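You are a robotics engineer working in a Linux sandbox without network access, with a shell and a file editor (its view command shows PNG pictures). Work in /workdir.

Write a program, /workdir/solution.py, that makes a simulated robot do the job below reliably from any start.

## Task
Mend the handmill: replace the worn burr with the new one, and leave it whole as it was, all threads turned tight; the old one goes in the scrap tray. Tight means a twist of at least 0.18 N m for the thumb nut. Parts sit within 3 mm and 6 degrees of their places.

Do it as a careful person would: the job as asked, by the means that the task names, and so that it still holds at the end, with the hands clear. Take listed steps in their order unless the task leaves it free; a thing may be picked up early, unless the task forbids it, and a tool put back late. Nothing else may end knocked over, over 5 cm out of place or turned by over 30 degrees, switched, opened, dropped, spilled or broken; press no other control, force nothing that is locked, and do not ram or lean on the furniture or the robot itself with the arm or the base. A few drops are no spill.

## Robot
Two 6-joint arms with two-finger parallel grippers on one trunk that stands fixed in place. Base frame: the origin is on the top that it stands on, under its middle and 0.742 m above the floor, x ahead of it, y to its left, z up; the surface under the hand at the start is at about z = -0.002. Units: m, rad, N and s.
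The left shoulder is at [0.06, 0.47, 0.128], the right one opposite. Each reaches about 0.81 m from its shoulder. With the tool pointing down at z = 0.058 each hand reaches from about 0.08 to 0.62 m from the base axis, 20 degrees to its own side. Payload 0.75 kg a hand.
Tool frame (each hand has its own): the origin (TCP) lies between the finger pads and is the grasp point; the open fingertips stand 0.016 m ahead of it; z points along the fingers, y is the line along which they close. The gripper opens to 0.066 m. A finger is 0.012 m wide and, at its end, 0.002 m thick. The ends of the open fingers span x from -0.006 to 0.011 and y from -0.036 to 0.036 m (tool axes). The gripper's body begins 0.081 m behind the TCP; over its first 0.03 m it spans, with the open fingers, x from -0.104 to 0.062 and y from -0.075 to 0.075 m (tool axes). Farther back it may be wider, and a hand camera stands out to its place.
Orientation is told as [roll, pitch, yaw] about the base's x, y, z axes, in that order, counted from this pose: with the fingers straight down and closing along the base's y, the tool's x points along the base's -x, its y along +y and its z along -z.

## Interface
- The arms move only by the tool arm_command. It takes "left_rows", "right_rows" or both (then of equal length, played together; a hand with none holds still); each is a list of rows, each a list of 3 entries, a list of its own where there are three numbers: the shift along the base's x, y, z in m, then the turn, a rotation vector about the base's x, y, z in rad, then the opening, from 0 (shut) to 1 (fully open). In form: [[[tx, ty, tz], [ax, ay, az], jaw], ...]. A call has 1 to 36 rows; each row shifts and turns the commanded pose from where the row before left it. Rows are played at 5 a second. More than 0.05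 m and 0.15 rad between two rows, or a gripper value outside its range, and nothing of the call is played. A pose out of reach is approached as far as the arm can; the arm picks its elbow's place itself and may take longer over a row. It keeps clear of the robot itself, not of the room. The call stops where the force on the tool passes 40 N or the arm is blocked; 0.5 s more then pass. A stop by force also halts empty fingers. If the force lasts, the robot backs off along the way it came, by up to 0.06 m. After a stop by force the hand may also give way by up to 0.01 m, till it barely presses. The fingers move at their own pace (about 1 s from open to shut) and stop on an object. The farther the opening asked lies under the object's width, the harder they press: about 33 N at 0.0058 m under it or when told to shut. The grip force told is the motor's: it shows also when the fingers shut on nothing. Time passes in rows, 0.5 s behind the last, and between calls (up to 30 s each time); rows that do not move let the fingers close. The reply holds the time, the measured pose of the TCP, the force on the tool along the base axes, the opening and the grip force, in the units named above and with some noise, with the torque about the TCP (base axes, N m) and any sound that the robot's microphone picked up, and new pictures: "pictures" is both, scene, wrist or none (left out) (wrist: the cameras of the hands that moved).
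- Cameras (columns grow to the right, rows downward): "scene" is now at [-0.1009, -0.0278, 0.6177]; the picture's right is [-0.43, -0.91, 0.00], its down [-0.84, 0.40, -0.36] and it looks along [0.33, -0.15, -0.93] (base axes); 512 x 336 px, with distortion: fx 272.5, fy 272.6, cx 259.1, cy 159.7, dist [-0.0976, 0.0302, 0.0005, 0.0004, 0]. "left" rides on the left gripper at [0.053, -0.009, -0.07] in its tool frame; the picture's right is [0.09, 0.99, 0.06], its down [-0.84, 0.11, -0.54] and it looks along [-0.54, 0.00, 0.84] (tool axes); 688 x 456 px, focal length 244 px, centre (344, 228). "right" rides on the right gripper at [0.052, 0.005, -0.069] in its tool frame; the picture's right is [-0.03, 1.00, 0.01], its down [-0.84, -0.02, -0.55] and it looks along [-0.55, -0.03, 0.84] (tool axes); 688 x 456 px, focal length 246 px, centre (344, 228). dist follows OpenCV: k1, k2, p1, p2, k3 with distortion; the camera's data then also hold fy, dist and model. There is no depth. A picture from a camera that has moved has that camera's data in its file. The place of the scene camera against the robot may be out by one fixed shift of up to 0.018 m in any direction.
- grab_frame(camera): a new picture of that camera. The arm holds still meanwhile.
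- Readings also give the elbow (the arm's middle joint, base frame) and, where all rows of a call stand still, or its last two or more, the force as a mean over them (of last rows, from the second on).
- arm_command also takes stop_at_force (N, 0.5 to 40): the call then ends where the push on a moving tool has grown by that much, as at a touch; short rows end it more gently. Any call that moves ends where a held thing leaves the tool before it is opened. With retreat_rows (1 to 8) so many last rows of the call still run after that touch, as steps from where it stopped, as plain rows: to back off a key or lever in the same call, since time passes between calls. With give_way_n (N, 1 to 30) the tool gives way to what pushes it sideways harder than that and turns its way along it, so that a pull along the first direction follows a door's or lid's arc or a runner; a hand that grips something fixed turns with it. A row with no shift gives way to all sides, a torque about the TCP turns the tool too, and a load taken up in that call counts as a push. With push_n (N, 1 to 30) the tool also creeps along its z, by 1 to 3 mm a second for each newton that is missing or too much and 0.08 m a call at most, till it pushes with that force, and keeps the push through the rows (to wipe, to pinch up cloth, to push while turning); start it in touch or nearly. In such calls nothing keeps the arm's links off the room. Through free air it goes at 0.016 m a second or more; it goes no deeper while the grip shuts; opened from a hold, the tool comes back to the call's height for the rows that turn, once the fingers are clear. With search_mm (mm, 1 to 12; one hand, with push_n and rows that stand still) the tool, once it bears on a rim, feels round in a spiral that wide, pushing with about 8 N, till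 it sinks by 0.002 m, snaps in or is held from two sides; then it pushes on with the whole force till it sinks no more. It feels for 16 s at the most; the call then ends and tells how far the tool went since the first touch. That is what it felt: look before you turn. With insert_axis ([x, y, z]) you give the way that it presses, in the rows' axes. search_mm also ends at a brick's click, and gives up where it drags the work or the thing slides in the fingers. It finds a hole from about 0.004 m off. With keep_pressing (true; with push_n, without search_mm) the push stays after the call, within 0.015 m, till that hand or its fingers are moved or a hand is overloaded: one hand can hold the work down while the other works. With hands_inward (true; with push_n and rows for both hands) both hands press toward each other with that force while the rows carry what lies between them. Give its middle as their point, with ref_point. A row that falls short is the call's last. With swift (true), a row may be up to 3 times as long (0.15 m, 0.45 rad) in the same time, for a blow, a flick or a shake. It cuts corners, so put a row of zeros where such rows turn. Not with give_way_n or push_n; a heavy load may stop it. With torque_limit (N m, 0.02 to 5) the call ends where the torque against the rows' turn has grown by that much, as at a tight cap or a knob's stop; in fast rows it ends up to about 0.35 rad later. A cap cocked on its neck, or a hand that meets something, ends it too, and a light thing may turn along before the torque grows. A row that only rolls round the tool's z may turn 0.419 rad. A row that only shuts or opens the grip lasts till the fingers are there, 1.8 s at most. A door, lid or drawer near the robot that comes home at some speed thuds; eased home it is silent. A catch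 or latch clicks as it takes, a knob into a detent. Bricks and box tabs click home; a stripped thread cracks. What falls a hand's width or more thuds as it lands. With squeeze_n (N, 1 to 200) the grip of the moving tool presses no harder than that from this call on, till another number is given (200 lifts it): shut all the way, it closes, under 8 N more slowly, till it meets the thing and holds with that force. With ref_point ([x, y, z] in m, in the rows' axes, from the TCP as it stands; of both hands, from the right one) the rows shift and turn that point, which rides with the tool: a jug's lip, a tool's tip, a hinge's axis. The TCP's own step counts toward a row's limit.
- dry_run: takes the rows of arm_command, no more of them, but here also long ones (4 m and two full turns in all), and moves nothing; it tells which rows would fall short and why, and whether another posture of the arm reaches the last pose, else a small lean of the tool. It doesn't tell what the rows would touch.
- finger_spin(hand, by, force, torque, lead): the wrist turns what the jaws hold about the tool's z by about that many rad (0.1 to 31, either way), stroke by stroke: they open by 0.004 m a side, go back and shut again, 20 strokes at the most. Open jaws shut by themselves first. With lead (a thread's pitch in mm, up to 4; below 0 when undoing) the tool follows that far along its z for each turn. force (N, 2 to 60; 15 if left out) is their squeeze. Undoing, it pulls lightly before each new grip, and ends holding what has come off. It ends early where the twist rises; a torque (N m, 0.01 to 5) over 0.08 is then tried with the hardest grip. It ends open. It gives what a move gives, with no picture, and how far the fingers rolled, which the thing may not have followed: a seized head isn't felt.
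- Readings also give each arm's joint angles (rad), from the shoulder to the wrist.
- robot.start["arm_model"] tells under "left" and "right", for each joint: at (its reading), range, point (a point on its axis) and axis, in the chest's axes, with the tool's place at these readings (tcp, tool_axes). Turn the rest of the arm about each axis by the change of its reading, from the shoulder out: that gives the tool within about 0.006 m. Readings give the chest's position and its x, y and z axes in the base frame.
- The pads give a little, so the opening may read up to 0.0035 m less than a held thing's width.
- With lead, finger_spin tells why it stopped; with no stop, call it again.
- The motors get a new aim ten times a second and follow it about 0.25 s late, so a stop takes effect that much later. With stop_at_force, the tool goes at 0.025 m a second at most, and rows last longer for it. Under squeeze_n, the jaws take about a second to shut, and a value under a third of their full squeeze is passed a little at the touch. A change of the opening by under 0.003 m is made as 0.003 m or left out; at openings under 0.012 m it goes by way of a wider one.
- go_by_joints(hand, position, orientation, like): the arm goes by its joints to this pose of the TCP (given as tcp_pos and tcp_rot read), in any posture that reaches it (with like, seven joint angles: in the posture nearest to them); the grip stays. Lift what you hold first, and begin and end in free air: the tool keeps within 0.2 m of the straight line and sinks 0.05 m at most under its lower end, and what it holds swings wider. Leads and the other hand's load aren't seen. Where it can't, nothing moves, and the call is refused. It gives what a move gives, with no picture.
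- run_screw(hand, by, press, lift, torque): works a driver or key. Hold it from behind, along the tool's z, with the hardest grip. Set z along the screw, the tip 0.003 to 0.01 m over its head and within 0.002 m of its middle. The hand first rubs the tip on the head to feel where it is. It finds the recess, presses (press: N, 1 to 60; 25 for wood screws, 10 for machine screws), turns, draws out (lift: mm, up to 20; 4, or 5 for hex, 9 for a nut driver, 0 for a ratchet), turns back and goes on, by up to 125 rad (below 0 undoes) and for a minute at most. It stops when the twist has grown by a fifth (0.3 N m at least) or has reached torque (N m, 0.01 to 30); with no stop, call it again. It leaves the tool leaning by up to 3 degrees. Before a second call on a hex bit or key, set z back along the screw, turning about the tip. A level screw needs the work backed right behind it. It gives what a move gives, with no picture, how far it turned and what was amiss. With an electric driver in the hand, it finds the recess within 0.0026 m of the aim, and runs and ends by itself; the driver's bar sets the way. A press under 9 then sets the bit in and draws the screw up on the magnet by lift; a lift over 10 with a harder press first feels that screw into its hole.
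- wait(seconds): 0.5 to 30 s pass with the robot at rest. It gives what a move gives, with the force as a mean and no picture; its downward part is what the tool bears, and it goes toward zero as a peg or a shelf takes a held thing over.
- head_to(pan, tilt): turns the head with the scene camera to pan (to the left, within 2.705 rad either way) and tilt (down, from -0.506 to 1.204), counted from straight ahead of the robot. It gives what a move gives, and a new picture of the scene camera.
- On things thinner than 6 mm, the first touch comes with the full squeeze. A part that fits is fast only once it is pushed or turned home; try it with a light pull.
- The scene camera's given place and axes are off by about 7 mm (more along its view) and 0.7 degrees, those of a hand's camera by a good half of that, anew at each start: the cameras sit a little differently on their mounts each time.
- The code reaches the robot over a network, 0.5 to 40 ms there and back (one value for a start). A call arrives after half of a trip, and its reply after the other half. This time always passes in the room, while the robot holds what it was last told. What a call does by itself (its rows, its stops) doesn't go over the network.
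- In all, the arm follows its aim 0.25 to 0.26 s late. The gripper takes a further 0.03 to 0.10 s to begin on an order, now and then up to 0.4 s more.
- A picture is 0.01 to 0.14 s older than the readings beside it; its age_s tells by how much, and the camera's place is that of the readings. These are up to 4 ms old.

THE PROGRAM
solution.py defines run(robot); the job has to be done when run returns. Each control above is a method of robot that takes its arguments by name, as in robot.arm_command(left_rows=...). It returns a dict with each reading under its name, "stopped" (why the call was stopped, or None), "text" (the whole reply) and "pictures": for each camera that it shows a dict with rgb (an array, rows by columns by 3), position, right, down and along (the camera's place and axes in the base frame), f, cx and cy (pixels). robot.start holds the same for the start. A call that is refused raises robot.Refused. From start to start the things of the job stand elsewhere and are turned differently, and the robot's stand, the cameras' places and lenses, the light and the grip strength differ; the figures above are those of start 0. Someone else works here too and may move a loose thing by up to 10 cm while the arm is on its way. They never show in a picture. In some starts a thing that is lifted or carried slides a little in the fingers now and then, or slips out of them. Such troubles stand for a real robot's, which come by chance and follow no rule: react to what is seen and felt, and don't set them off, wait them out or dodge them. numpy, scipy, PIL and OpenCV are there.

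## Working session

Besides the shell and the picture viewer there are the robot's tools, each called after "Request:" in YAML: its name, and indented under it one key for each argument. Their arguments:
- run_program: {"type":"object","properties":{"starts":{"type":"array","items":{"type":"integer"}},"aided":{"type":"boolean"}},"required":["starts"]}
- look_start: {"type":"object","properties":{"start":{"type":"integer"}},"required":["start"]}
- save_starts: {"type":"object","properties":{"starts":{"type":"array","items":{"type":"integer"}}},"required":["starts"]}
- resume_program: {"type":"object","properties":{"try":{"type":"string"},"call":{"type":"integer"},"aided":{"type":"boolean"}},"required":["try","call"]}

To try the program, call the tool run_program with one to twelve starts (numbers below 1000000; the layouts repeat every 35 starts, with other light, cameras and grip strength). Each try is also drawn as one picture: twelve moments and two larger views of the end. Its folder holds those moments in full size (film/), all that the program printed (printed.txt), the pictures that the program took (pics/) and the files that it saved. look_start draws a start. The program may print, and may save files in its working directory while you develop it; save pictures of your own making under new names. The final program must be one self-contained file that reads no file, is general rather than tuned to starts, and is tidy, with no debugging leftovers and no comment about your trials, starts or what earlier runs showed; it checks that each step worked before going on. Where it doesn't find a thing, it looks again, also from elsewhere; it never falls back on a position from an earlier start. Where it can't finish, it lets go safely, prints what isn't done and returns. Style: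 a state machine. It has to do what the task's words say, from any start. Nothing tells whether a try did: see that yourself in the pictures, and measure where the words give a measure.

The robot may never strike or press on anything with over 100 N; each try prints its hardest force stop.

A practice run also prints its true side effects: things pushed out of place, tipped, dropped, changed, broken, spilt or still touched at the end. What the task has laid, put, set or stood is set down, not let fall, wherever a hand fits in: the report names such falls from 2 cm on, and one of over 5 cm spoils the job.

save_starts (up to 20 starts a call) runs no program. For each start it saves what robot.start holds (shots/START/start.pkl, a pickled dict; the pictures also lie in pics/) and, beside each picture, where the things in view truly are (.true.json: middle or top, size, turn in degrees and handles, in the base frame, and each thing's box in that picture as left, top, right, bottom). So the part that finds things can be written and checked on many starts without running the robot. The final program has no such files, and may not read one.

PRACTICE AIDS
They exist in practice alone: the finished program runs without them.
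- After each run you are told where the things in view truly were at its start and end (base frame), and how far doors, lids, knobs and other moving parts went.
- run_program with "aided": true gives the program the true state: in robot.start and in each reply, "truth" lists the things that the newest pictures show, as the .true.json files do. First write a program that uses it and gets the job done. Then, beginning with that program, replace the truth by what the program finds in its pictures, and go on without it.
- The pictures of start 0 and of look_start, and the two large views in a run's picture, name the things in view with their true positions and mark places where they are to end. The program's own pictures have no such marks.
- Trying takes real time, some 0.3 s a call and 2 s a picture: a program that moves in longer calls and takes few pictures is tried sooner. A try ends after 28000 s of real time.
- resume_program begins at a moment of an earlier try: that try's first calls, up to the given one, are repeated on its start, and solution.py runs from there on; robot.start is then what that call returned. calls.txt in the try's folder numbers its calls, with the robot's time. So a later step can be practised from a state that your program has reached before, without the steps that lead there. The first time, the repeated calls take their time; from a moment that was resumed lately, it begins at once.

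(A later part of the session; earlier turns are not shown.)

```bash
cd /workdir && ls && wc -l src/*.py && cat src/d_arm.py
```

```text
__pycache__
build.sh
crop.py
dev
ed.py
mend.py
pics
pr.py
runs
shots
solution.py
src
start0
truth_all.txt
v.py
  260 src/a_geom.py
   85 src/b_parts.py
  237 src/c_view.py
  265 src/d_arm.py
  385 src/e_bench.py
  390 src/f_job.py
 1622 total
# ---------------------------------------------------------------------------- the arms

class Link:
    """The robot, and its newest readings."""

    def __init__(self, robot):
        self.robot, self.readings = robot, robot.start

    def call(self, control, **arguments):
        try:
            reply = getattr(self.robot, control)(**arguments)
        except self.robot.Refused as refusal:
            raise Trouble(f"the robot refused {control}: {refusal}") from refusal
        if "left_tcp_pos" in reply:
            self.readings = reply
        return reply

    def picture(self, camera):
        return self.call("grab_frame", camera=camera)["pictures"][camera]


class Chain:
    """The six joints of an arm."""

    JOINTS = [0, 1, 3, 4, 5, 6]

    def __init__(self, start, side):
        model = start["arm_model"][side]
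        chest = frame(squared_up(start["chest axes"]), start["chest position"])
        self.at, self.limits, points, axes = (np.array(model[key], float)[self.JOINTS]
                                              for key in ("at", "range", "point", "axis"))
        self.points = apply(chest, points)
        self.axes = axes / norm(axes, axis=1, keepdims=True) @ chest[:3, :3].T
        self.tool = chest @ frame(squared_up(model["tool_axes"]), model["tcp"])
        self.limits += [0.07, -0.07]
        self.limits[2, 0], self.limits[3], self.limits[4, 0] = 0.45, (-1.6, 1.6), 0.25

    def forward(self, q):
        """The tool's pose, and how it turns and shifts with each joint."""
        pose, axes, points = np.eye(4), [], []
        for axis, point, angle in zip(self.axes, self.points, q - self.at):
            axes.append(pose[:3, :3] @ axis)
            points.append(apply(pose, point))
            swing = cv2.Rodrigues(axis * angle)[0]
            pose = pose @ frame(swing, point - swing @ point)
        pose = pose @ self.tool
        return pose, np.hstack([axes, np.cross(axes, pose[:3, 3] - points)]).T

    def bearing(self, point):
        return np.arctan2(point[1] - self.points[0, 1], point[0] - self.points[0, 0])

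    def solve(self, pose, near=None):
        """Joint angles that give the pose, whatever their limits, or None."""
        if near is None:
            bearing = self.bearing(apply(pose, [0, 0, -0.2]))
            roll, sense = wrap(bearing - np.arctan2(-pose[0, 1], pose[1, 1])), self.axes[0, 2]
            near = [sense * bearing, 0.2, 1.6, 0, 1.2, sense * roll]
        q = np.array(near, float)
        for _ in range(25):
            reached, slopes = self.forward(q)
            miss = offset(pose, reached)
            if norm(miss) < 2e-5:
                return q
            step = np.linalg.solve(slopes.T @ slopes + 1e-6 * np.eye(6), slopes.T @ miss)
            q += step / max(1, 2 * abs(step).max())
        return None

    def allows(self, q):
        return q is not None and bool(np.all((q > self.limits[:, 0]) & (q < self.limits[:, 1])))

    def error_modes(self, q):
        """Ways in which the tool may lie off its reading: stand, joint zeros and sag."""
        pose, slopes = self.forward(q)
        lever = pose[:3, 3] - self.points[1]
        return np.hstack([0.005 * np.hstack([np.eye(3), np.cross(np.eye(3), lever)]).T,
                          0.003 * np.eye(6)[:, 3:], 0.03 * slopes, 0.03 * slopes[:, 1:5] * slopes[5, 1:5]])


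Stance = namedtuple("Stance", "side load q modes")
Sighting = namedtuple("Sighting", "stance reading mount eye noise")


class Calibration:
    """The mill's pose and size and the errors of the arms' readings, learnt together from
    every sighting of the mill by Gaussian process regression."""

    MILL_SPREAD = np.array([0.03, 0.03, 0.03, 0.15, 0.05])
    LOCAL_SPREAD = np.array([0.003] * 3 + [0.0007] * 3)

    def __init__(self):
        self.start_at(frame())

    def start_at(self, mill):
        self.mill, self.unit = mill, MM
        self.sightings, self.weights, self.change = [], [], np.zeros(5)

    def likeness(self, a, b):
        if a.side != b.side:
            return np.zeros((6, 6))
        near = np.exp(-2 * norm(a.q - b.q) ** 2) * (1 if a.load is b.load else 0.3)
        return a.modes @ b.modes.T + np.diag(near * self.LOCAL_SPREAD ** 2)

    def error(self, stance):
        return sum((self.likeness(stance, seen.stance) @ weight
                    for seen, weight in zip(self.sightings, self.weights)), np.zeros(6))

    def add(self, arm, eye, weight):
        """Takes in that the arm's camera was found at a pose in the mill's frame."""
        noise = np.linalg.inv(weight / 2 + np.eye(6)) + np.diag([0.001 ** 2] * 3 + [0.0002 ** 2] * 3)
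        self.sightings = self.sightings[:40] + self.sightings[40:][-40:]
        self.sightings.append(Sighting(arm.stance(arm.joints()), arm.reading(), arm.camera,
                                       frame(eye[:3, :3], eye[:3, 3] / self.unit), noise))
        joint = np.block([[self.likeness(a.stance, b.stance) + (a is b) * a.noise
                           for b in self.sightings] for a in self.sightings])
        for _ in range(2):
            errors, levers = map(np.concatenate, zip(*map(self.shown_error, self.sightings)))
            spread = levers * self.MILL_SPREAD
            weights = np.linalg.solve(joint + spread @ spread.T, errors - levers @ self.change)
            change = -self.MILL_SPREAD * (spread.T @ weights)
            x, y, z, yaw, growth = change - self.change
            self.mill, self.unit = moved(self.mill, np.array([0, 0, yaw, x, y, z])), self.unit * np.exp(growth)
            self.weights, self.change = weights.reshape(-1, 6), change

    def shown_error(self, seen):
        """The error of the reading that a sighting shows, and how it hangs on the mill's
        place, heading and size."""
        eye = self.mill @ frame(seen.eye[:3, :3], seen.eye[:3, 3] * self.unit)
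        tool = eye @ inverse(seen.mount)
        return offset(tool, seen.reading), np.c_[
            np.eye(6)[:, 3:], np.r_[0, 0, 1, np.cross([0, 0, 1], (tool - self.mill)[:3, 3])],
            np.r_[0, 0, 0, (eye - self.mill)[:3, 3]]]


class Arm:
    """One arm. Its joints are soft and stick, so each is aimed a little beyond its goal: by the
    friction's play in the way it has to go, and by a bias that is learnt from where it ends."""

    FULL_GAP = 0.066
    PLAY = np.array([0.004, 0.009, 0.004, 0.0015, 0.0015, 0.002])

    def __init__(self, link, side, calibration):
        self.link, self.side, self.calibration = link, side, calibration
        self.chain = Chain(link.robot.start, side)
        self.aim = self.reading()
        self.bias = np.array([0, -0.008, -0.01, 0, 0.004, 0])
        self.jaw = 1.0
        self.load = None
        self.camera = None
        self.place_camera(link.robot.start["pictures"][side])

    def tells(self, what):
        return np.array(self.link.readings[f"{self.side}_{what}"], float)

    def reading(self):
        return frame(Rotation.from_euler("xyz", self.tells("tcp_rot")).as_matrix() @ DOWN,
                     self.tells("tcp_pos"))

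    def gap(self):
        return float(self.tells("finger_gap"))

    def twist(self):
        """The torque with which the tool turns what it holds about its z."""
        return -self.tells("moment") @ self.reading()[:3, 2]

    def joints(self):
        told = self.tells("joint angles")[Chain.JOINTS]
        fine = self.chain.solve(self.reading(), told)
        return told if fine is None else fine

    def stance(self, q):
        return Stance(self.side, self.load, q, self.chain.error_modes(q))

    def pose(self):
        """Where the tool truly is."""
        return moved(self.reading(), self.calibration.error(self.stance(self.joints())))

    def posture(self, pose, near=None):
        """Joint readings at which the tool truly is at the pose, or None."""
        q = self.chain.solve(pose) if near is None else near
        for _ in range(3):
            if q is not None:
                q = self.chain.solve(moved(pose, -self.calibration.error(self.stance(q))), q)
        return q if self.chain.allows(q) else None

    def place_camera(self, picture):
        """Finds the camera's pose on the tool from the open fingers in its picture."""
        view = View(picture, inverse(self.reading()) @ camera_pose(picture))
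        aside = span(0.009, MM)
        poses = variations(frame(), view.pose, 0, 0, 0, aside, aside, span(0.01, 2 * MM))
        fit = view.fit(Body(placed(FingerEdges(self.FULL_GAP))), frame(), view.pose,
                       [0.009] * 3 + [0.005] * 3, poses)
        if fit.quality > 0.6:
            self.camera = inverse(fit.pose) @ view.pose

    def send(self, poses, swing=0.148, **options):
        """Plays tool poses as rows that turn by swing at most. True if a stop that was asked for ended them."""
        aims = []
        for start, end in zip([self.aim] + poses, poses):
            whole = offset(end, start)
            count = int(max(norm(whole[:3]) / swing, norm(whole[3:]) / 0.04)) + 1
            aims += [moved(start, whole * (row + 1) / count) for row in range(count)]
        for first in range(0, len(aims), 36):
            batch = aims[first:first + 36]
            steps = [offset(end, start) for start, end in zip([self.aim] + batch, batch)]
            rows = [[step[3:].tolist(), step[:3].tolist(), float(self.jaw)] for step in steps]
            reply = self.link.call("arm_command", **{f"{self.side}_rows": rows}, **options)
            why = reply["stopped"] or ("out of reach" if "out of reach" in reply["text"] else "")
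            self.aim = self.reading() if why else batch[-1]
            if self.load and ("left the tool" in why or self.gap() < 0.1 * MM * self.load.width):
                raise Slipped(f"the {self.load.name} slipped out of the fingers")
            if why and "asked" not in why:
                raise Trouble(f"the {self.side} arm was held up: {why}")
            if why:
                return True
        return False

    def drive(self, path, learn=True):
        """Leads the joints along a path."""
        ways = np.clip((path[-1] - self.joints()) / 0.0015, -1, 1)
        aims = np.array(path) + self.bias + self.PLAY * ways
        self.send([self.chain.forward(q)[0] for q in aims])
        if learn:
            miss = np.clip(path[-1] - self.joints(), -0.03, 0.03)
            self.bias = np.clip(self.bias + miss * np.clip(abs(miss) / 0.01, 0.3, 0.8), -0.07, 0.07)

    def glide(self, goal, step=0.006, learn=True):
        """Moves the tool in a straight line, by about step m a row."""
        start, q = self.reading(), self.joints()
        last = self.posture(goal, q)
        if last is None:
            raise Trouble(f"the {self.side} arm cannot reach there")
        whole = offset(self.chain.forward(last)[0], start)
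        count = int(max(norm(whole[3:]) / step, norm(whole[:3]) / 0.06)) + 2
        path = [self.chain.solve(moved(start, whole * share), q + share * (last - q))
                for share in np.arange(1, count + 1) / count]
        self.drive([q for q in path if q is not None], learn)

    def settle(self, goal, within=MM, tries=7):
        """Glides until the tool, or the foot of what it holds, is that near to its goal."""
        point = self.load.pose if self.load else frame()
        for _ in range(tries):
            self.glide(goal)
            miss = offset(goal @ point, self.pose() @ point)
            if norm(miss[3:] * [1, 1, 0.7]) < within and norm(miss[:3]) < 0.015:
                return

    def open(self, gap=FULL_GAP):
        self.jaw, self.load = min(gap / self.FULL_GAP, 1.0), None
        self.send([self.aim] * 2)

    def shut(self):
        self.jaw = 0.0
        self.send([self.aim] * 2)

    def roll(self, angle):
        self.send([self.aim @ turn(z=angle / 2), self.aim @ turn(z=angle)], swing=0.405)

    def screw(self, axis, angle, rise=0.0, step=0.145, **options):
        """Turns the tool about the z of a pose, and rises along it."""
        axis = inverse(self.pose()) @ axis
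        shares = np.linspace(0, 1, int(abs(angle) / step) + 2)[1:]
        return self.send([self.aim @ axis @ shift(z=rise * share) @ turn(z=angle * share) @ inverse(axis)
                          for share in shares], **options)
```

```bash
cd /workdir && cat src/e_bench.py
```

```text
# ---------------------------------------------------------------------------- the bench

Column = namedtuple("Column", "x y radius top")
POLE = Column(0, 0, 0.026, 0.7)
SHOULDERS = np.array([[0.06, 0.47], [0.06, -0.47]])
HEAD_POSES = ((0.0, 1.12), (-0.6, 1.15), (0.6, 1.15))
SURE = 0.5


class Bench:
    """What is known of the things on the table, and the looks that keep it up to date."""

    def __init__(self, robot):
        self.link, self.calibration = Link(robot), Calibration()
        self.arms = {side: Arm(self.link, side, self.calibration) for side in ("left", "right")}
        self.parts = make_parts()
        self.nut, self.crank, self.hopper, self.runner, self.worn, self.new = self.parts
        self.tray = None
        self.bystanders = []
        self.scene_error = frame()

    @property
    def unit(self):
        return self.calibration.unit

    @property
    def level(self):
        return self.calibration.mill[2, 3]

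    def on_spindle(self, height):
        return self.calibration.mill @ shift(z=height * self.unit)

    def holder(self, part):
        if part.place == ON_MILL:
            return self.on_spindle(part.seat)
        return self.arms[part.side].pose() if part.place == IN_HAND else frame()

    def pose(self, part):
        return self.holder(part) @ part.pose

    def note(self, part, place, pose):
        part.place = place
        part.pose = inverse(self.holder(part)) @ pose

    def body(self, part):
        return Body(part.pieces, self.unit)

    def mill_body(self, parts=()):
        return Body(MILL_BASE + [(piece, at + [0, 0, part.seat]) for part in parts for piece, at in part.pieces],
                    self.unit)

    def others(self, *parts):
        return [part for part in self.parts if part.place != LOST and part not in parts]

    def solids(self, *without, mill=True):
        """All that may block a camera's sight, as (body, pose) pairs."""
        return ([(self.body(part), self.pose(part)) for part in self.others(*without)]
                + [(fingers(arm.gap()), arm.pose()) for arm in self.arms.values()]
                + [(self.mill_body(), self.calibration.mill)] * mill)

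    def footprint(self, part, pose):
        """An upright part as columns."""
        return [Column(*apply(pose, [x, 0, 0])[:2], radius, pose[2, 3] + top)
                for x, radius, top in np.array(part.bulk) * self.unit]

    def columns(self, *without):
        """All that a hand has to keep clear of, but for the robot's pole."""
        def column(pose, x, y, radius, top):
            x, y, top = apply(pose, np.array([x, y, top]) * self.unit)
            return Column(x, y, radius * self.unit, top)

        mill = self.calibration.mill
        found = [Column(0, 0, 0.058, 0.07), *(Column(x, y, 0.07, 0.2) for x, y in SHOULDERS),
                 column(mill, 0, 0, 4, SPINDLE_TOP), column(mill, 0, 0, 58, 65), column(mill, 0, 0, 72, 9)]
        for x, y in product((1, -1), repeat=2):
            found += [column(mill, 40 * x, 40 * y, 25, 64), column(mill, 55 * x, 48 * y, 26, 9)]
        for part in self.others(*without):
            found += self.footprint(part, self.pose(part)) if part.place != IN_HAND else []
        if self.tray is not None:
            found += [Column(*apply(self.tray, [0.029 * i, 0.024 * j, 0])[:2], 0.002, self.level + 0.022)
                      for i, j in product(range(-2, 3), repeat=2) if 2 in (abs(i), abs(j))]
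        return np.array(found + self.bystanders)

    # The scene camera

    def scene(self, head=HEAD_POSES[0]):
        picture = self.link.call("head_to", pan=head[0], tilt=head[1])["pictures"]["scene"]
        return View(picture, self.scene_error @ camera_pose(picture))

    def spot_mill(self):
        """Finds the mill roughly, and returns the view that shows it."""
        for head in HEAD_POSES:
            view = self.scene(head)
            fit = view.search(self.mill_body(self.others()), np.array([0.22, 0, 0]), (0.2, 0.36), 1)[0]
            if fit.quality > 0.38:
                self.calibration.start_at(upright(fit.pose))
                return view
        raise Trouble("the mill is not to be seen")

    def map_table(self, view, spotted):
        """Sets the scene camera right by the mill, and notes the tray and what else stands there."""
        body, mill = self.mill_body(self.others()), self.calibration.mill
        rough = shift(*spotted[:3, 3]) @ turn(z=heading(mill))
        sight = (rough - view.pose)[:3, 3]
        poses = np.concatenate([variations(shift(*sight * share) @ rough, view.pose, 0, 0, 0, *[span(0.006, 0.002)] * 2, 0)
                                for share in span(0.12, 0.01)])
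        seen = view.fit(body, rough, rough, [0.015] * 3 + [0.03] * 3, poses).pose
        error = shift(*(mill - seen)[:3, 3])
        self.scene_error, view.pose, view.blockers = error @ self.scene_error, error @ view.pose, self.solids()
        table = TableMap(view, self.level + 0.01)
        self.tray = table.tray()
        strange = table.seen & ~table.bare & ~table.near(mill, 0.115)
        if self.tray is not None:
            strange &= ~table.near(self.tray, 0.09)
        depths = table.depth(table.without_specks(strange, 0.036))
        self.bystanders = []
        for (x, y, _), depth in zip(table.points[::4, ::4].reshape(-1, 3), depths[::4, ::4].flat):
            if 0 < depth < 0.1:
                flat = x < 0.06 or norm(SHOULDERS - [x, y], axis=1).min() < 0.19
                self.bystanders.append(Column(x, y, 0.004, self.level + (0.02 if flat else 0.15 + 1.4 * depth)))

    def candidates(self, part, view, middle, half):
        """Fits of a part that may stand anywhere in a field on the table, best first."""
        view.blockers = self.solids(part)
        fits = view.search(self.body(part), np.array([*middle, self.level]), half, part.ways)
        return [fit for fit in fits if fit.quality > 0.35
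                and all(apart(fit.pose, self.pose(other)) > 0.025 for other in self.others(part))]

    # The cameras on the hands

    def hand_view(self, arm):
        picture = self.link.picture(arm.side)
        if arm.camera is None:
            arm.place_camera(picture)
        if arm.camera is None:
            raise Trouble(f"the {arm.side} camera does not show its fingers")
        return View(picture, arm.pose() @ arm.camera)

    def sight_mill(self, arm, view, near):
        """Corrects the arm's readings, if the view shows the mill near that pose."""
        landmarks = [part for part in self.parts if part.landmark]
        view.blockers = self.solids(*landmarks, mill=False)
        poses = variations(near, view.pose, 0, 0, 0, *[span(0.005, 0.00125)] * 3)
        fit = view.fit(self.mill_body(landmarks), near, shift(*arm.pose()[:3, 3]), [0.015] * 3 + [0.003] * 3, poses)
        if fit.quality > SURE:
            self.calibration.add(arm, inverse(fit.pose) @ view.pose, fit.weight)
            view.pose = arm.pose() @ arm.camera
        return fit.quality > SURE

    def first_look(self, arm):
        """Seeks the whole mill widely: first its hopper, then the rest about that."""
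        view = self.hand_view(arm)
        view.blockers = self.solids(*self.parts, mill=False)
        near, aside = self.pose(self.hopper), span(0.045, 0.002)
        hopper = view.fit(self.body(self.hopper), near, near, [0.04] * 3 + [0.03] * 3,
                          variations(near, view.pose, 0, 0, 0, aside, aside, span(0.045, 0.005)), tries=5)
        if hopper.pose is None:
            return False
        rim, tilts = upright(hopper.pose @ shift(z=self.hopper.height * self.unit)), span(0.12, 0.015)
        fits = []
        for quarter in range(4):
            near = rim @ turn(z=quarter * np.pi / 2) @ shift(z=-(self.hopper.seat + self.hopper.height) * self.unit)
            fits.append(view.fit(self.mill_body(self.others()), near, rim, [0.1] * 3 + [0.01] * 3,
                                 variations(near, rim, tilts, tilts, span(0.18, 0.03), 0, 0, 0)))
        seen = ranked(fits)[0].pose
        if not self.calibration.sightings:
            quarters = round(heading(inverse(self.calibration.mill) @ seen) / (np.pi / 2))
            self.calibration.start_at(self.calibration.mill @ turn(z=quarters * np.pi / 2))
        return abs(heading(inverse(self.calibration.mill) @ seen)) < 0.5 and self.sight_mill(arm, view, seen)

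    def look(self, arm):
        view = self.hand_view(arm)
        if apart(arm.pose(), self.calibration.mill) < 0.2:
            self.sight_mill(arm, view, self.calibration.mill)
        return view

    def measure(self, part, view, reach=0.005):
        """Brings a part's pose up to date. True if the view shows it within that reach."""
        view.blockers = self.solids(part)
        near, shifts, tilts = self.pose(part), span(reach, 0.00125), span(30 * reach, 0.03)
        if part.place == IN_HAND:
            pivot, spread = self.holder(part) @ shift(0.003, 0, 0.01), [0.02, 0.08, 0.02, 0.003, 0.0007, 0.003]
            poses = variations(near, pivot, 0, tilts, 0, shifts, 0, shifts)
        else:
            loose = part is self.crank and part.place == ON_MILL
            pivot = near = upright(near)
            spread = [0.015, 0.1 if loose else 0.015, 0.1, 0.005, 0.005, 0.003]
            poses = variations(near, pivot, 0, tilts if loose else 0, span(0.04, 0.04), shifts, shifts, shifts)
        fit = view.fit(self.body(part), near, pivot, spread, poses)
        if fit.quality > 0.45:
            self.note(part, part.place, fit.pose)
        return fit.quality > 0.45


# ---------------------------------------------------------------------------- planning

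def hand_balls(gap=Arm.FULL_GAP):
    """The hand as balls: x, y, z in the tool's frame, and radius."""
    paired = np.array([[0.004, gap / 2, 0.008, 0.005], [0.002, gap / 2 + 0.011, -0.03, 0.014],
                       [0, 0.055, -0.09, 0.025]])
    return np.vstack([paired, paired * [1, -1, 1, 1], [0.058, 0, -0.085, 0.028], [-0.078, 0, -0.118, 0.028],
                      [0, 0, -0.14, 0.045], [0, 0, -0.2, 0.045]])


def clearances(tool, balls, columns):
    """How far each ball that rides on the tool is from the nearest of some upright columns."""
    middles = apply(tool, balls[:, :3])[:, None]
    x, y, radius, top = np.array(columns).T
    aside, above = np.hypot(middles[..., 0] - x, middles[..., 1] - y) - radius, middles[..., 2] - top
    distance = np.where(np.minimum(aside, above) > 0, np.hypot(aside, above), np.maximum(aside, above))
    return distance.min(1) - balls[:, 3]


def circle(count):
    return [turn(z=2 * np.pi * index / count) for index in range(count)]


def vantage(target, tilt, distance):
    """The tool pose from which the camera, facing along the target's x, sees it below the fingers."""
    seen_at = np.array([0.052, 0, -0.07]) + distance * np.array([-0.4, 0, 0.92])
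    return target @ turn(y=-tilt) @ frame(DOWN) @ shift(*-seen_at)


class Pilot:
    """Chooses poses that suit an arm, and takes it there clear of everything."""

    def __init__(self, bench, arm):
        self.bench, self.arm, self.chain = bench, arm, arm.chain

    def strain(self, tool, columns, lift=0.04, gap=Arm.FULL_GAP):
        """How awkward a tool pose is from which the arm must also rise; infinite if impossible."""
        balls = hand_balls(gap)
        room = np.minimum(clearances(tool, balls, columns), clearances(tool, balls, [POLE]) - 0.018)
        q = self.chain.solve(tool) if room.min() > 0 else None
        if not self.chain.allows(q) or not self.chain.allows(self.chain.solve(shift(z=lift) @ tool, q)):
            return np.inf
        folded = 0.16 - norm((apply(tool, [0, 0, -0.2]) - self.chain.points[0])[:2])
        slack = np.minimum(q - self.chain.limits[:, 0], self.chain.limits[:, 1] - q).min()
        return norm([q[3] / 0.7, q[5] / 2.5, *np.maximum(0.03 - room, 0) / 0.012, max(folded, 0) / 0.025,
                     max(0.2 - slack, 0) / 0.05]) ** 2

    def easiest(self, *choices):
        """The easiest tool pose of several lists, of which the earlier are preferred."""
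        columns = self.bench.columns()
        strain, tool = min(((self.strain(tool, columns, 0.02) + 3 * rank, tool)
                            for rank, tools in enumerate(choices) for tool in tools), key=lambda pair: pair[0])
        if strain == np.inf:
            raise Trouble(f"the {self.arm.side} hand has no room there")
        return tool

    def face_mill(self, swing, tilt, distance):
        """Goes to look at the mill, from about that far round as seen from the shoulder."""
        middle = shift(*self.bench.on_spindle(140)[:3, 3])
        bearing = self.chain.bearing(middle[:3, 3])
        self.travel(self.easiest(*([vantage(middle @ turn(z=bearing + swing + side * aside), tilt + more, distance)
                                    for side in (1, -1) for more in (0, aside / 2)] for aside in (0, 0.3, 0.6, 0.9))))

    def face_table(self, x, y):
        """Goes to look down at a place on the table."""
        target = shift(x, y, self.bench.level + 0.01)
        self.travel(self.easiest(*([vantage(target @ way, 0.1, distance) for way in circle(12)]
                                   for distance in (0.2, 0.25, 0.32))))

    def grip(self, part, side):
        """The tool's pose, in the part's frame, to grip it from one side."""
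        return (side @ shift(*np.array(part.tips) * self.bench.unit) @ turn(y=-part.tilt) @ frame(DOWN)
                @ shift(-0.0035, 0, -0.0154))

    def seating(self, part, grip, columns):
        """The strain of putting the part on the mill with a grip, and the best way round for it."""
        seat, lift = self.bench.on_spindle(part.seat), (SPINDLE_TOP + 25 - part.seat) * self.bench.unit
        ways = circle(part.ways)
        strains = [self.strain(seat @ way @ grip, columns, lift, part.opening) + (index > 0 and part is not self.bench.new)
                   for index, way in enumerate(ways)]
        return min(strains), ways[np.argmin(strains)]

    def plan_grip(self, part):
        """A grip that suits the part both where it is and on the mill."""
        columns, pose = self.bench.columns(part), upright(self.bench.pose(part))
        lift = (SPINDLE_TOP + 25 - part.seat) * self.bench.unit if part.place == ON_MILL else 0.04
        grips = [self.grip(part, side) for side in circle(part.grips)]
        strains = [self.strain(pose @ grip, columns, lift, part.opening) for grip in grips]
        strains = [strain if strain == np.inf else strain + 2 * self.seating(part, grip, columns)[0]
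                   for strain, grip in zip(strains, grips)]
        if min(strains) == np.inf:
            raise Trouble(f"there is no way to grip the {part.name}")
        return grips[np.argmin(strains)]

    def plan_parking(self, part, table):
        """A pose on the bare table for the part in the hand that leaves room for the larger ones to come."""
        points, depths = table.points[::2, ::2], table.depth(table.bare)[::2, ::2]
        depths = np.minimum(depths, points[..., 0] + 0.025)
        for later in self.bench.hopper, self.bench.crank:
            if later.place == ON_MILL and later.side == part.side:
                pose = self.best_place(later, self.grip(later, frame()), points, depths)
                for x, y, radius, _ in self.bench.footprint(later, pose):
                    depths = np.minimum(depths, norm(points[..., :2] - [x, y], axis=2) - radius)
        return self.best_place(part, inverse(part.pose), points, depths)

    def best_place(self, part, grip, points, depths):
        """The best pose for a part on a grid of points, each so far from all that is in the way."""
        def misfit(margin):
            return np.where(margin < 0.01, np.inf, np.maximum((0.032 - margin) / 0.008, (margin - 0.032) / 0.04) ** 2)

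        bench, shoulder = self.bench, self.chain.points[0, :2]
        columns, mill, places = bench.columns(), bench.calibration.mill, points[..., :2]
        costs = (norm(places - (mill[:2, 3] + shoulder) / 2, axis=2) / 0.2) ** 2
        costs[(norm(places - shoulder, axis=2) > 0.47) | (abs(places[..., 1]) > 0.37)] = np.inf
        if part is bench.runner:
            for pose in mill, bench.tray, bench.pose(bench.new), frame():
                costs += (np.maximum(0.19 - norm(places - pose[:2, 3], axis=2), 0) / 0.025) ** 2
        hopes = costs + misfit(np.minimum(depths - bench.footprint(part, frame())[0].radius, 0.032))
        best, least = None, 60
        for index in zip(*np.unravel_index(np.argsort(hopes, axis=None), hopes.shape)):
            for way in circle(18) if hopes[index] < least - 0.5 else ():
                pose = shift(*points[index]) @ way
                margin = min(depths[abs(places[:, 0, 0] - x).argmin(), abs(places[0, :, 1] - y).argmin()] - radius
                             for x, y, radius, _ in bench.footprint(part, pose))
                cost = costs[index] + misfit(margin)
                if cost < least:
                    cost += self.strain(pose @ grip, columns, 0.1, part.opening)
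                if cost < least:
                    best, least = pose, cost
        if best is None:
            raise Trouble(f"there is no room to set the {part.name} down")
        return best

    def sweep(self, start, end, balls):
        """An eased path between two postures that swings out round the robot's pole."""
        whole = np.array([self.chain.forward(q)[1] @ (end - start) for q in np.linspace(start, end, 5)])
        count = int(max(norm(whole[:, 3:], axis=1).max() / 0.02, norm(whole[:, :3], axis=1).max() / 0.075)) + 3
        path = start + np.sin(np.linspace(0, np.pi / 2, count))[:, None] ** 2 * (end - start)

        def room(q):
            return clearances(self.chain.forward(q)[0], balls, [POLE]).min()

        least = min(0.045, room(start), room(end)) - MM
        for q in path:
            while room(q) < least:
                q[0] -= 0.005
        return path

    def balls(self):
        part = self.arm.load
        if part is None:
            return hand_balls(self.arm.gap())
        points = apply(part.pose, self.bench.body(part).edges(np.array([0.1, 0, -1]))[0][::7])
        return np.vstack([hand_balls(self.arm.gap()), np.c_[points, np.zeros(len(points))]])

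    def travel(self, goal):
        """Goes up as far as needed, across, and down to the goal."""
        arm, columns, balls = self.arm, self.bench.columns(), self.balls()
        ends, postures = (arm.pose(), goal), (arm.joints(), arm.posture(goal))
        best, most = None, 0.002
        for height in np.arange(min(end[2, 3] for end in ends), 0.4, 0.015):
            raised = [shift(z=max(height - end[2, 3], 0)) @ end for end in ends]
            postures = [arm.posture(high, q) if height > end[2, 3] else q
                        for end, high, q in zip(ends, raised, postures)]
            if postures[0] is None or postures[1] is None:
                break
            path = self.sweep(*postures, balls)
            errors = np.linspace(*[arm.calibration.error(arm.stance(q)) for q in postures], len(path))
            room = min(clearances(moved(self.chain.forward(q)[0], error), balls, columns).min()
                       for q, error in zip(path, errors))
            if room > most + MM:
                best, most = (raised, path), room
            if room > 0.025:
                break
        if best is None:
            raise Trouble(f"the {arm.side} arm finds no clear way")
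        raised, path = best
        if raised[0][2, 3] > ends[0][2, 3]:
            arm.glide(raised[0], 0.015)
        arm.drive(path)
        if raised[1][2, 3] > goal[2, 3]:
            arm.glide(goal, 0.015)

    def rest(self):
        """Draws the hand up beside its shoulder, out of the other's way and the camera's."""
        x, y, _ = self.chain.points[0]
        goal = shift(x, y, 0.35) @ turn(z=-0.5 * np.sign(y)) @ shift(x=0.19) @ frame(DOWN)
        if norm(offset(goal, self.arm.pose())[3:]) > 0.04:
            self.travel(goal)
```

```bash
cd /workdir && cat src/f_job.py
```

```text
# ---------------------------------------------------------------------------- the job

PITCH = 1.15 * MM / (2 * np.pi)
NUDGES = MM * np.array([(0, 0), (0, 0), (1.8, 0), (-1.8, 0), (0, 1.8), (0, -1.8),
                        (2.5, 2.5), (-2.5, -2.5), (2.5, -2.5), (-2.5, 2.5)])


class Job:
    """The state machine. Each state does one step, checks it, and returns the next state."""

    def __init__(self, robot):
        self.bench = bench = Bench(robot)
        self.pilots = {side: Pilot(bench, arm) for side, arm in bench.arms.items()}
        upper = [bench.nut, bench.crank, bench.hopper, bench.runner]
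        self.moves = ([(part, ON_TABLE) for part in upper] + [(bench.worn, IN_TRAY)]
                      + [(part, ON_MILL) for part in [bench.new] + upper[::-1]])
        self.part, self.goal = bench.new, None
        self.grip = None
        self.troubles = 0

    @property
    def pilot(self):
        return self.pilots[self.part.side]

    @property
    def arm(self):
        return self.pilot.arm

    def run(self):
        state = self.survey
        while state:
            try:
                state = state()
            except Trouble as trouble:
                print(f"Trouble: {trouble}.")
                self.troubles += 1
                if isinstance(trouble, Slipped):
                    self.lose_hold()
                state = self.recover if self.troubles <= 6 else self.give_up

    # States

    def survey(self):
        """Finds the mill, the tray and the new burr, and measures both arms against the mill."""
        bench = self.bench
        view = bench.spot_mill()
        spotted = bench.calibration.mill
        bench.map_table(view, spotted)
        for side in ("left", "right"):
            pilot, seen = self.take_turn(side), 0
            for aspect in (0, 0.3, 0.25), (0.6, 0.25, 0.21), (-0.6, 0.25, 0.21), (0, 0.7, 0.2), (0, 0.05, 0.2):
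                pilot.face_mill(*aspect)
                seen += bench.first_look(pilot.arm)
            if seen < 3:
                raise Trouble(f"the {side} camera does not make out the mill")
        bench.map_table(view, spotted)
        self.locate(bench.new)
        return self.choose

    def choose(self):
        """Turns to the next move."""
        if not self.moves:
            return self.inspect
        self.part, self.goal = self.moves[0]
        self.troubles = 0
        self.take_turn(self.part.side)
        return self.approach

    def seek(self):
        self.locate(self.part)
        return self.approach

    def approach(self):
        """Brings the open fingers over the part and sees that it is still there."""
        part = self.part
        self.grip = self.pilot.plan_grip(part)
        if part is self.bench.nut and part.place == ON_MILL:
            self.grip = self.stroke(undoing=self.goal != ON_MILL)[0]
        self.arm.open(part.opening)
        self.pilot.travel(self.at_grip(self.hover()))
        if self.bench.measure(part, self.bench.look(self.arm), 0.008):
            return self.take
        if not part.landmark:
            self.bench.note(part, LOST, self.bench.pose(part))
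        raise Trouble(f"the {part.name} is not where it was")

    def take(self):
        """Closes the fingers on the part."""
        bench, arm, part = self.bench, self.arm, self.part
        arm.settle(self.at_grip(self.hover() - 0.012), 2 * MM)
        arm.glide(self.at_grip(0.003))
        if not bench.measure(part, bench.look(arm)):
            raise Trouble(f"the {part.name} is not between the fingers")
        if part is bench.nut and part.place == ON_MILL:
            return self.screw_down if self.goal == ON_MILL else self.unscrew
        arm.settle(self.at_grip(), 1.2 * MM, tries=3)
        self.squeeze()
        self.hold()
        return self.lift

    def unscrew(self):
        """Undoes the nut stroke by stroke, until it follows a light pull."""
        bench, arm, nut = self.bench, self.arm, self.part
        angle = self.stroke(undoing=True)[1]
        for count in range(int(90 / angle)):
            self.regrip_nut(look=count % 3 == 2)
            arm.screw(bench.calibration.mill, angle, angle * PITCH)
            nut.pose = shift(z=angle * PITCH) @ nut.pose
            low = arm.pose()
            arm.glide(shift(z=0.011) @ low, learn=False)
            if arm.pose()[2, 3] > low[2, 3] + 0.005:
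                bench.note(nut, ON_MILL, arm.pose() @ inverse(self.grip))
                self.hold()
                return self.lift
            arm.glide(low, learn=False)
            arm.open(nut.opening)
            arm.roll(angle)
        raise Trouble("the thumb nut does not come off")

    def lift(self):
        """Draws the part straight up, off the spindle if it is on it."""
        rise = 0.04
        if self.over_spindle():
            rise = (SPINDLE_TOP + 20 - self.height()) * self.bench.unit
        goal = shift(z=rise) @ self.arm.pose()
        self.arm.glide(goal, learn=False)
        if self.arm.pose()[2, 3] < goal[2, 3] - 0.015:
            self.arm.glide(self.arm.pose(), learn=False)
            raise Trouble(f"the {self.part.name} does not come up")
        self.see_load()
        return {ON_TABLE: self.park, IN_TRAY: self.scrap, ON_MILL: self.mount}[self.goal]

    def park(self):
        """Sets the part down on a bare place of the table."""
        view = self.bench.scene()
        view.blockers = self.bench.solids()
        self.set_down(self.pilot.plan_parking(self.part, TableMap(view, self.bench.level)))
        return self.release

    def scrap(self):
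        """Sets the worn burr down in the middle of the tray."""
        middle = shift(*self.locate_tray()[:2, 3], self.bench.level + 0.004)
        tools = [middle @ way @ inverse(self.part.pose) for way in circle(24)]
        self.set_down(self.pilot.easiest(tools) @ self.part.pose)
        return self.release

    def mount(self):
        """Threads the part on the spindle and feels it down to its seat."""
        bench, arm, part = self.bench, self.arm, self.part
        way = self.pilot.seating(part, inverse(part.pose), bench.columns())[1]
        if part is bench.nut:
            way = turn(z=heading(self.stroke(undoing=False)[0] @ part.pose))

        def tool(height, nudge=(0, 0)):
            return shift(*nudge) @ bench.on_spindle(height) @ way @ inverse(part.pose)

        self.pilot.travel(tool(SPINDLE_TOP + 20))
        for gate, floor in zip(part.gates, [gate + 2 for gate in part.gates[1:]] + [part.seat - 5]):
            for nudge in NUDGES:
                arm.settle(tool(gate + 10), 1.5 * MM)
                self.see_load()
                arm.settle(tool(gate + 4, nudge), 0.8 * MM)
                if part is bench.nut:
                    arm.glide(tool(gate - 7, NUDGES[self.troubles]), 0.003, learn=False)
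                    return self.start_thread
                arm.glide(tool(max(gate - 11, floor), nudge), 0.003, learn=False)
                if self.height() < gate - 4.5:
                    break
                arm.glide(shift(z=0.008) @ arm.pose(), learn=False)
            else:
                raise Trouble(f"the {part.name} does not go on")
        for press in (5, 9, 14):
            arm.glide(tool(part.seat - press), 0.005, learn=False)
            self.see_load()
            if self.height() < part.seat + 2:
                return self.release
        raise Trouble(f"the {part.name} does not reach its seat")

    def start_thread(self):
        """Gives the nut its first turn, and pulls lightly to feel that the thread has taken."""
        arm, angle = self.arm, self.stroke(undoing=False)[1]
        arm.screw(self.bench.calibration.mill, -angle, -angle * PITCH, torque_limit=0.2)
        low, height = arm.pose(), self.height()
        arm.glide(shift(z=0.011) @ low, learn=False)
        if arm.pose()[2, 3] > low[2, 3] + 0.005:
            raise Trouble("the thumb nut has not caught its thread")
        arm.glide(low, learn=False)
        arm.open(self.part.opening)
        self.bench.note(self.part, ON_MILL, self.bench.on_spindle(height))
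        arm.roll(-angle)
        return self.screw_down

    def screw_down(self):
        """Runs the nut down stroke by stroke until it bears on the crank."""
        arm, nut = self.arm, self.part
        self.grip, angle = self.stroke(undoing=False)
        for count in range(int(90 / angle)):
            self.regrip_nut(look=count % 3 == 0)
            start = arm.joints()[5]
            bears = arm.screw(self.bench.calibration.mill, -angle, -angle * PITCH, torque_limit=0.1)
            turned = start - arm.joints()[5]
            nut.pose = shift(z=-turned * PITCH) @ nut.pose
            arm.open(nut.opening)
            arm.roll(-turned)
            if bears and self.height() < nut.seat + 2.5:
                return self.tighten
        raise Trouble("the thumb nut does not come to bear")

    def tighten(self):
        arm = self.arm
        self.regrip_nut(look=True)
        for step in range(30):
            arm.screw(self.bench.calibration.mill, -0.012)
            print("twist", round(arm.joints()[5], 4), round(arm.twist(), 3), arm.gap())
            if arm.twist() > 0.4:
                break
        return self.release

    def release(self):
        """Lets go of the part and lifts the fingers over it."""
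        arm, part = self.arm, self.part
        arm.glide(arm.pose(), learn=False)
        self.bench.note(part, self.goal, self.bench.pose(part))
        arm.open(part.opening)
        arm.glide(shift(z=self.hover()) @ arm.pose())
        return self.check

    def check(self):
        """Sees that the part stays where it belongs."""
        bench, part = self.bench, self.part
        if not bench.measure(part, bench.look(self.arm), 0.008):
            bench.note(part, LOST, bench.pose(part))
            raise Trouble(f"the {part.name} did not stay where it was put")
        if part.place == ON_MILL and not self.seated(part):
            raise Trouble(f"the {part.name} is not on its seat")
        self.moves.pop(0)
        return self.choose

    def inspect(self):
        for pilot in self.pilots.values():
            pilot.rest()
        print("The handmill is mended.")

    def recover(self):
        """Gets the hand clear and takes the move up again."""
        if self.goal is None:
            return self.survey
        if self.arm.load:
            return self.lift
        self.arm.open(self.part.opening)
        self.arm.glide(shift(z=0.03) @ self.arm.pose(), learn=False)
        return self.seek if self.part.place == LOST else self.approach

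    def give_up(self):
        for part, goal in self.moves:
            print(f"Not done: the {part.name} is {part.place} and should go {goal}.")

    # Steps that the states share

    def take_turn(self, side):
        for pilot in self.pilots.values():
            if pilot.arm.side != side or self.goal is None:
                pilot.rest()
        return self.pilots[side]

    def locate(self, part):
        """Looks for a part on the table: where it was last, where the scene camera suggests, and then all over."""
        bench, pilot = self.bench, self.pilots[part.side]
        side = np.sign(pilot.chain.points[0, 1])

        def guesses():
            if self.goal:
                yield bench.pose(part)[:2, 3]
                pilot.rest()
            for head in HEAD_POSES[0], HEAD_POSES[1 + (side > 0)]:
                for fit in bench.candidates(part, bench.scene(head), (0.2, 0), (0.24, 0.42))[:2]:
                    yield fit.pose[:2, 3]
            yield from product((0.3, 0.12), side * np.array([0.12, 0.28]))

        for guess in guesses():
            try:
                pilot.face_table(*guess)
            except Trouble:
                continue
            view = bench.look(pilot.arm)
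            for half, enough in ((0, 0.6), (0.12, SURE)):
                fits = bench.candidates(part, view, guess, (half, half))
                if fits and fits[0].quality > enough:
                    return bench.note(part, ON_TABLE, fits[0].pose)
        raise Trouble(f"the {part.name} is not to be seen")

    def locate_tray(self):
        bench = self.bench
        for head in (None, *HEAD_POSES):
            if head:
                view = bench.scene(head)
                view.blockers = bench.solids()
                bench.tray = TableMap(view, bench.level + 0.012).tray()
            if bench.tray is not None:
                self.pilot.face_table(*bench.tray[:2, 3])
                view = bench.look(self.arm)
                view.blockers = bench.solids()
                bench.tray = TableMap(view, bench.level + 0.014).tray()
            if bench.tray is not None:
                return bench.tray
        raise Trouble("the scrap tray is not to be seen")

    def hover(self):
        """The rise from the grip that takes the fingertips well over the part."""
        return (self.part.height - self.part.tips[2] + 20) * self.bench.unit

    def at_grip(self, rise=0.0):
        pose = self.bench.pose(self.part)
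        return frame((upright(pose) @ self.grip)[:3, :3], (pose @ self.grip)[:3, 3] + [0, 0, rise])

    def height(self):
        """The height of the part's foot, in the mill's mm."""
        return (self.bench.pose(self.part)[2, 3] - self.bench.level) / self.bench.unit

    def over_spindle(self):
        return apart(self.bench.pose(self.part), self.bench.calibration.mill) < 0.025

    def seated(self, part):
        droop = 0.17 if part is self.bench.crank and self.bench.nut.place != ON_MILL else 0.06
        return (norm(part.pose[:3, 3]) < 2.6 * MM and lean(part.pose) < droop
                and (part.ways > 4 or abs(wrap(heading(part.pose), 2 * np.pi / part.ways)) < 0.07))

    def squeeze(self):
        self.arm.shut()
        slack = self.part.width * self.bench.unit - self.arm.gap()
        if not -1.5 * MM < slack < 4.5 * MM or self.arm.gap() < 0.3 * MM:
            raise Trouble(f"the fingers missed the {self.part.name}")

    def hold(self):
        """Notes the part as held, in the middle between the pads."""
        part = self.part
        self.bench.note(part, IN_HAND, self.bench.pose(part))
        part.pose = shift(y=-(part.pose @ self.grip)[1, 3]) @ part.pose
        part.landmark, self.arm.load = False, part

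    def lose_hold(self):
        part, bench = self.part, self.bench
        if self.over_spindle():
            bench.note(part, ON_MILL, bench.on_spindle(part.seat))
        else:
            bench.note(part, LOST, bench.pose(part))
        self.arm.load = None

    def see_load(self):
        """Measures how the part sits in the fingers."""
        view = self.bench.look(self.arm)
        if not (self.bench.measure(self.part, view) or self.bench.measure(self.part, view, 0.015)):
            raise Trouble(f"the {self.part.name} is not seen in the fingers")

    def set_down(self, pose):
        """Lowers the part at a pose until what is under it holds the hand back."""
        arm, part = self.arm, self.part
        self.pilot.travel(shift(z=0.03) @ pose @ inverse(part.pose))
        self.see_load()
        arm.settle(shift(z=0.008) @ pose @ inverse(part.pose), 2 * MM, tries=4)
        for depth in np.arange(0.005, 0.026, 0.004):
            goal = shift(z=-depth) @ pose @ inverse(part.pose)
            arm.glide(goal, 0.003, learn=False)
            if arm.pose()[2, 3] > goal[2, 3] + 0.0045:
                return
        raise Trouble(f"nothing bears the {part.name}")

    def stroke(self, undoing):
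        """The grip on the nut from which the wrist has the longest free turn, and that turn."""
        bench, pilot = self.bench, self.pilot
        seat, columns = bench.on_spindle(bench.nut.seat), bench.columns(bench.nut, bench.crank)
        angles = pilot.chain.bearing(seat[:3, 3]) - heading(seat) + span(2.8, 0.1)
        grips = [pilot.grip(bench.nut, turn(z=angle)) for angle in angles]
        barred = [-1, *np.flatnonzero([pilot.strain(seat @ grip, columns) == np.inf for grip in grips]), len(grips)]
        first, last = max(zip(np.add(barred, 1), np.subtract(barred[1:], 1)), key=lambda run: run[1] - run[0])
        if last - first < 10:
            raise Trouble("there is no room to turn the thumb nut")
        return grips[first if undoing else last], angles[last] - angles[first]

    def regrip_nut(self, look):
        nut = self.part
        if look:
            self.bench.measure(nut, self.bench.look(self.arm))
        nut.pose = shift(z=np.clip(nut.pose[2, 3], 0, (SPINDLE_TOP - nut.seat) * self.bench.unit))
        self.arm.settle(self.at_grip(), 1.2 * MM, tries=4)
        self.squeeze()


def run(robot):
    Job(robot).run()
```

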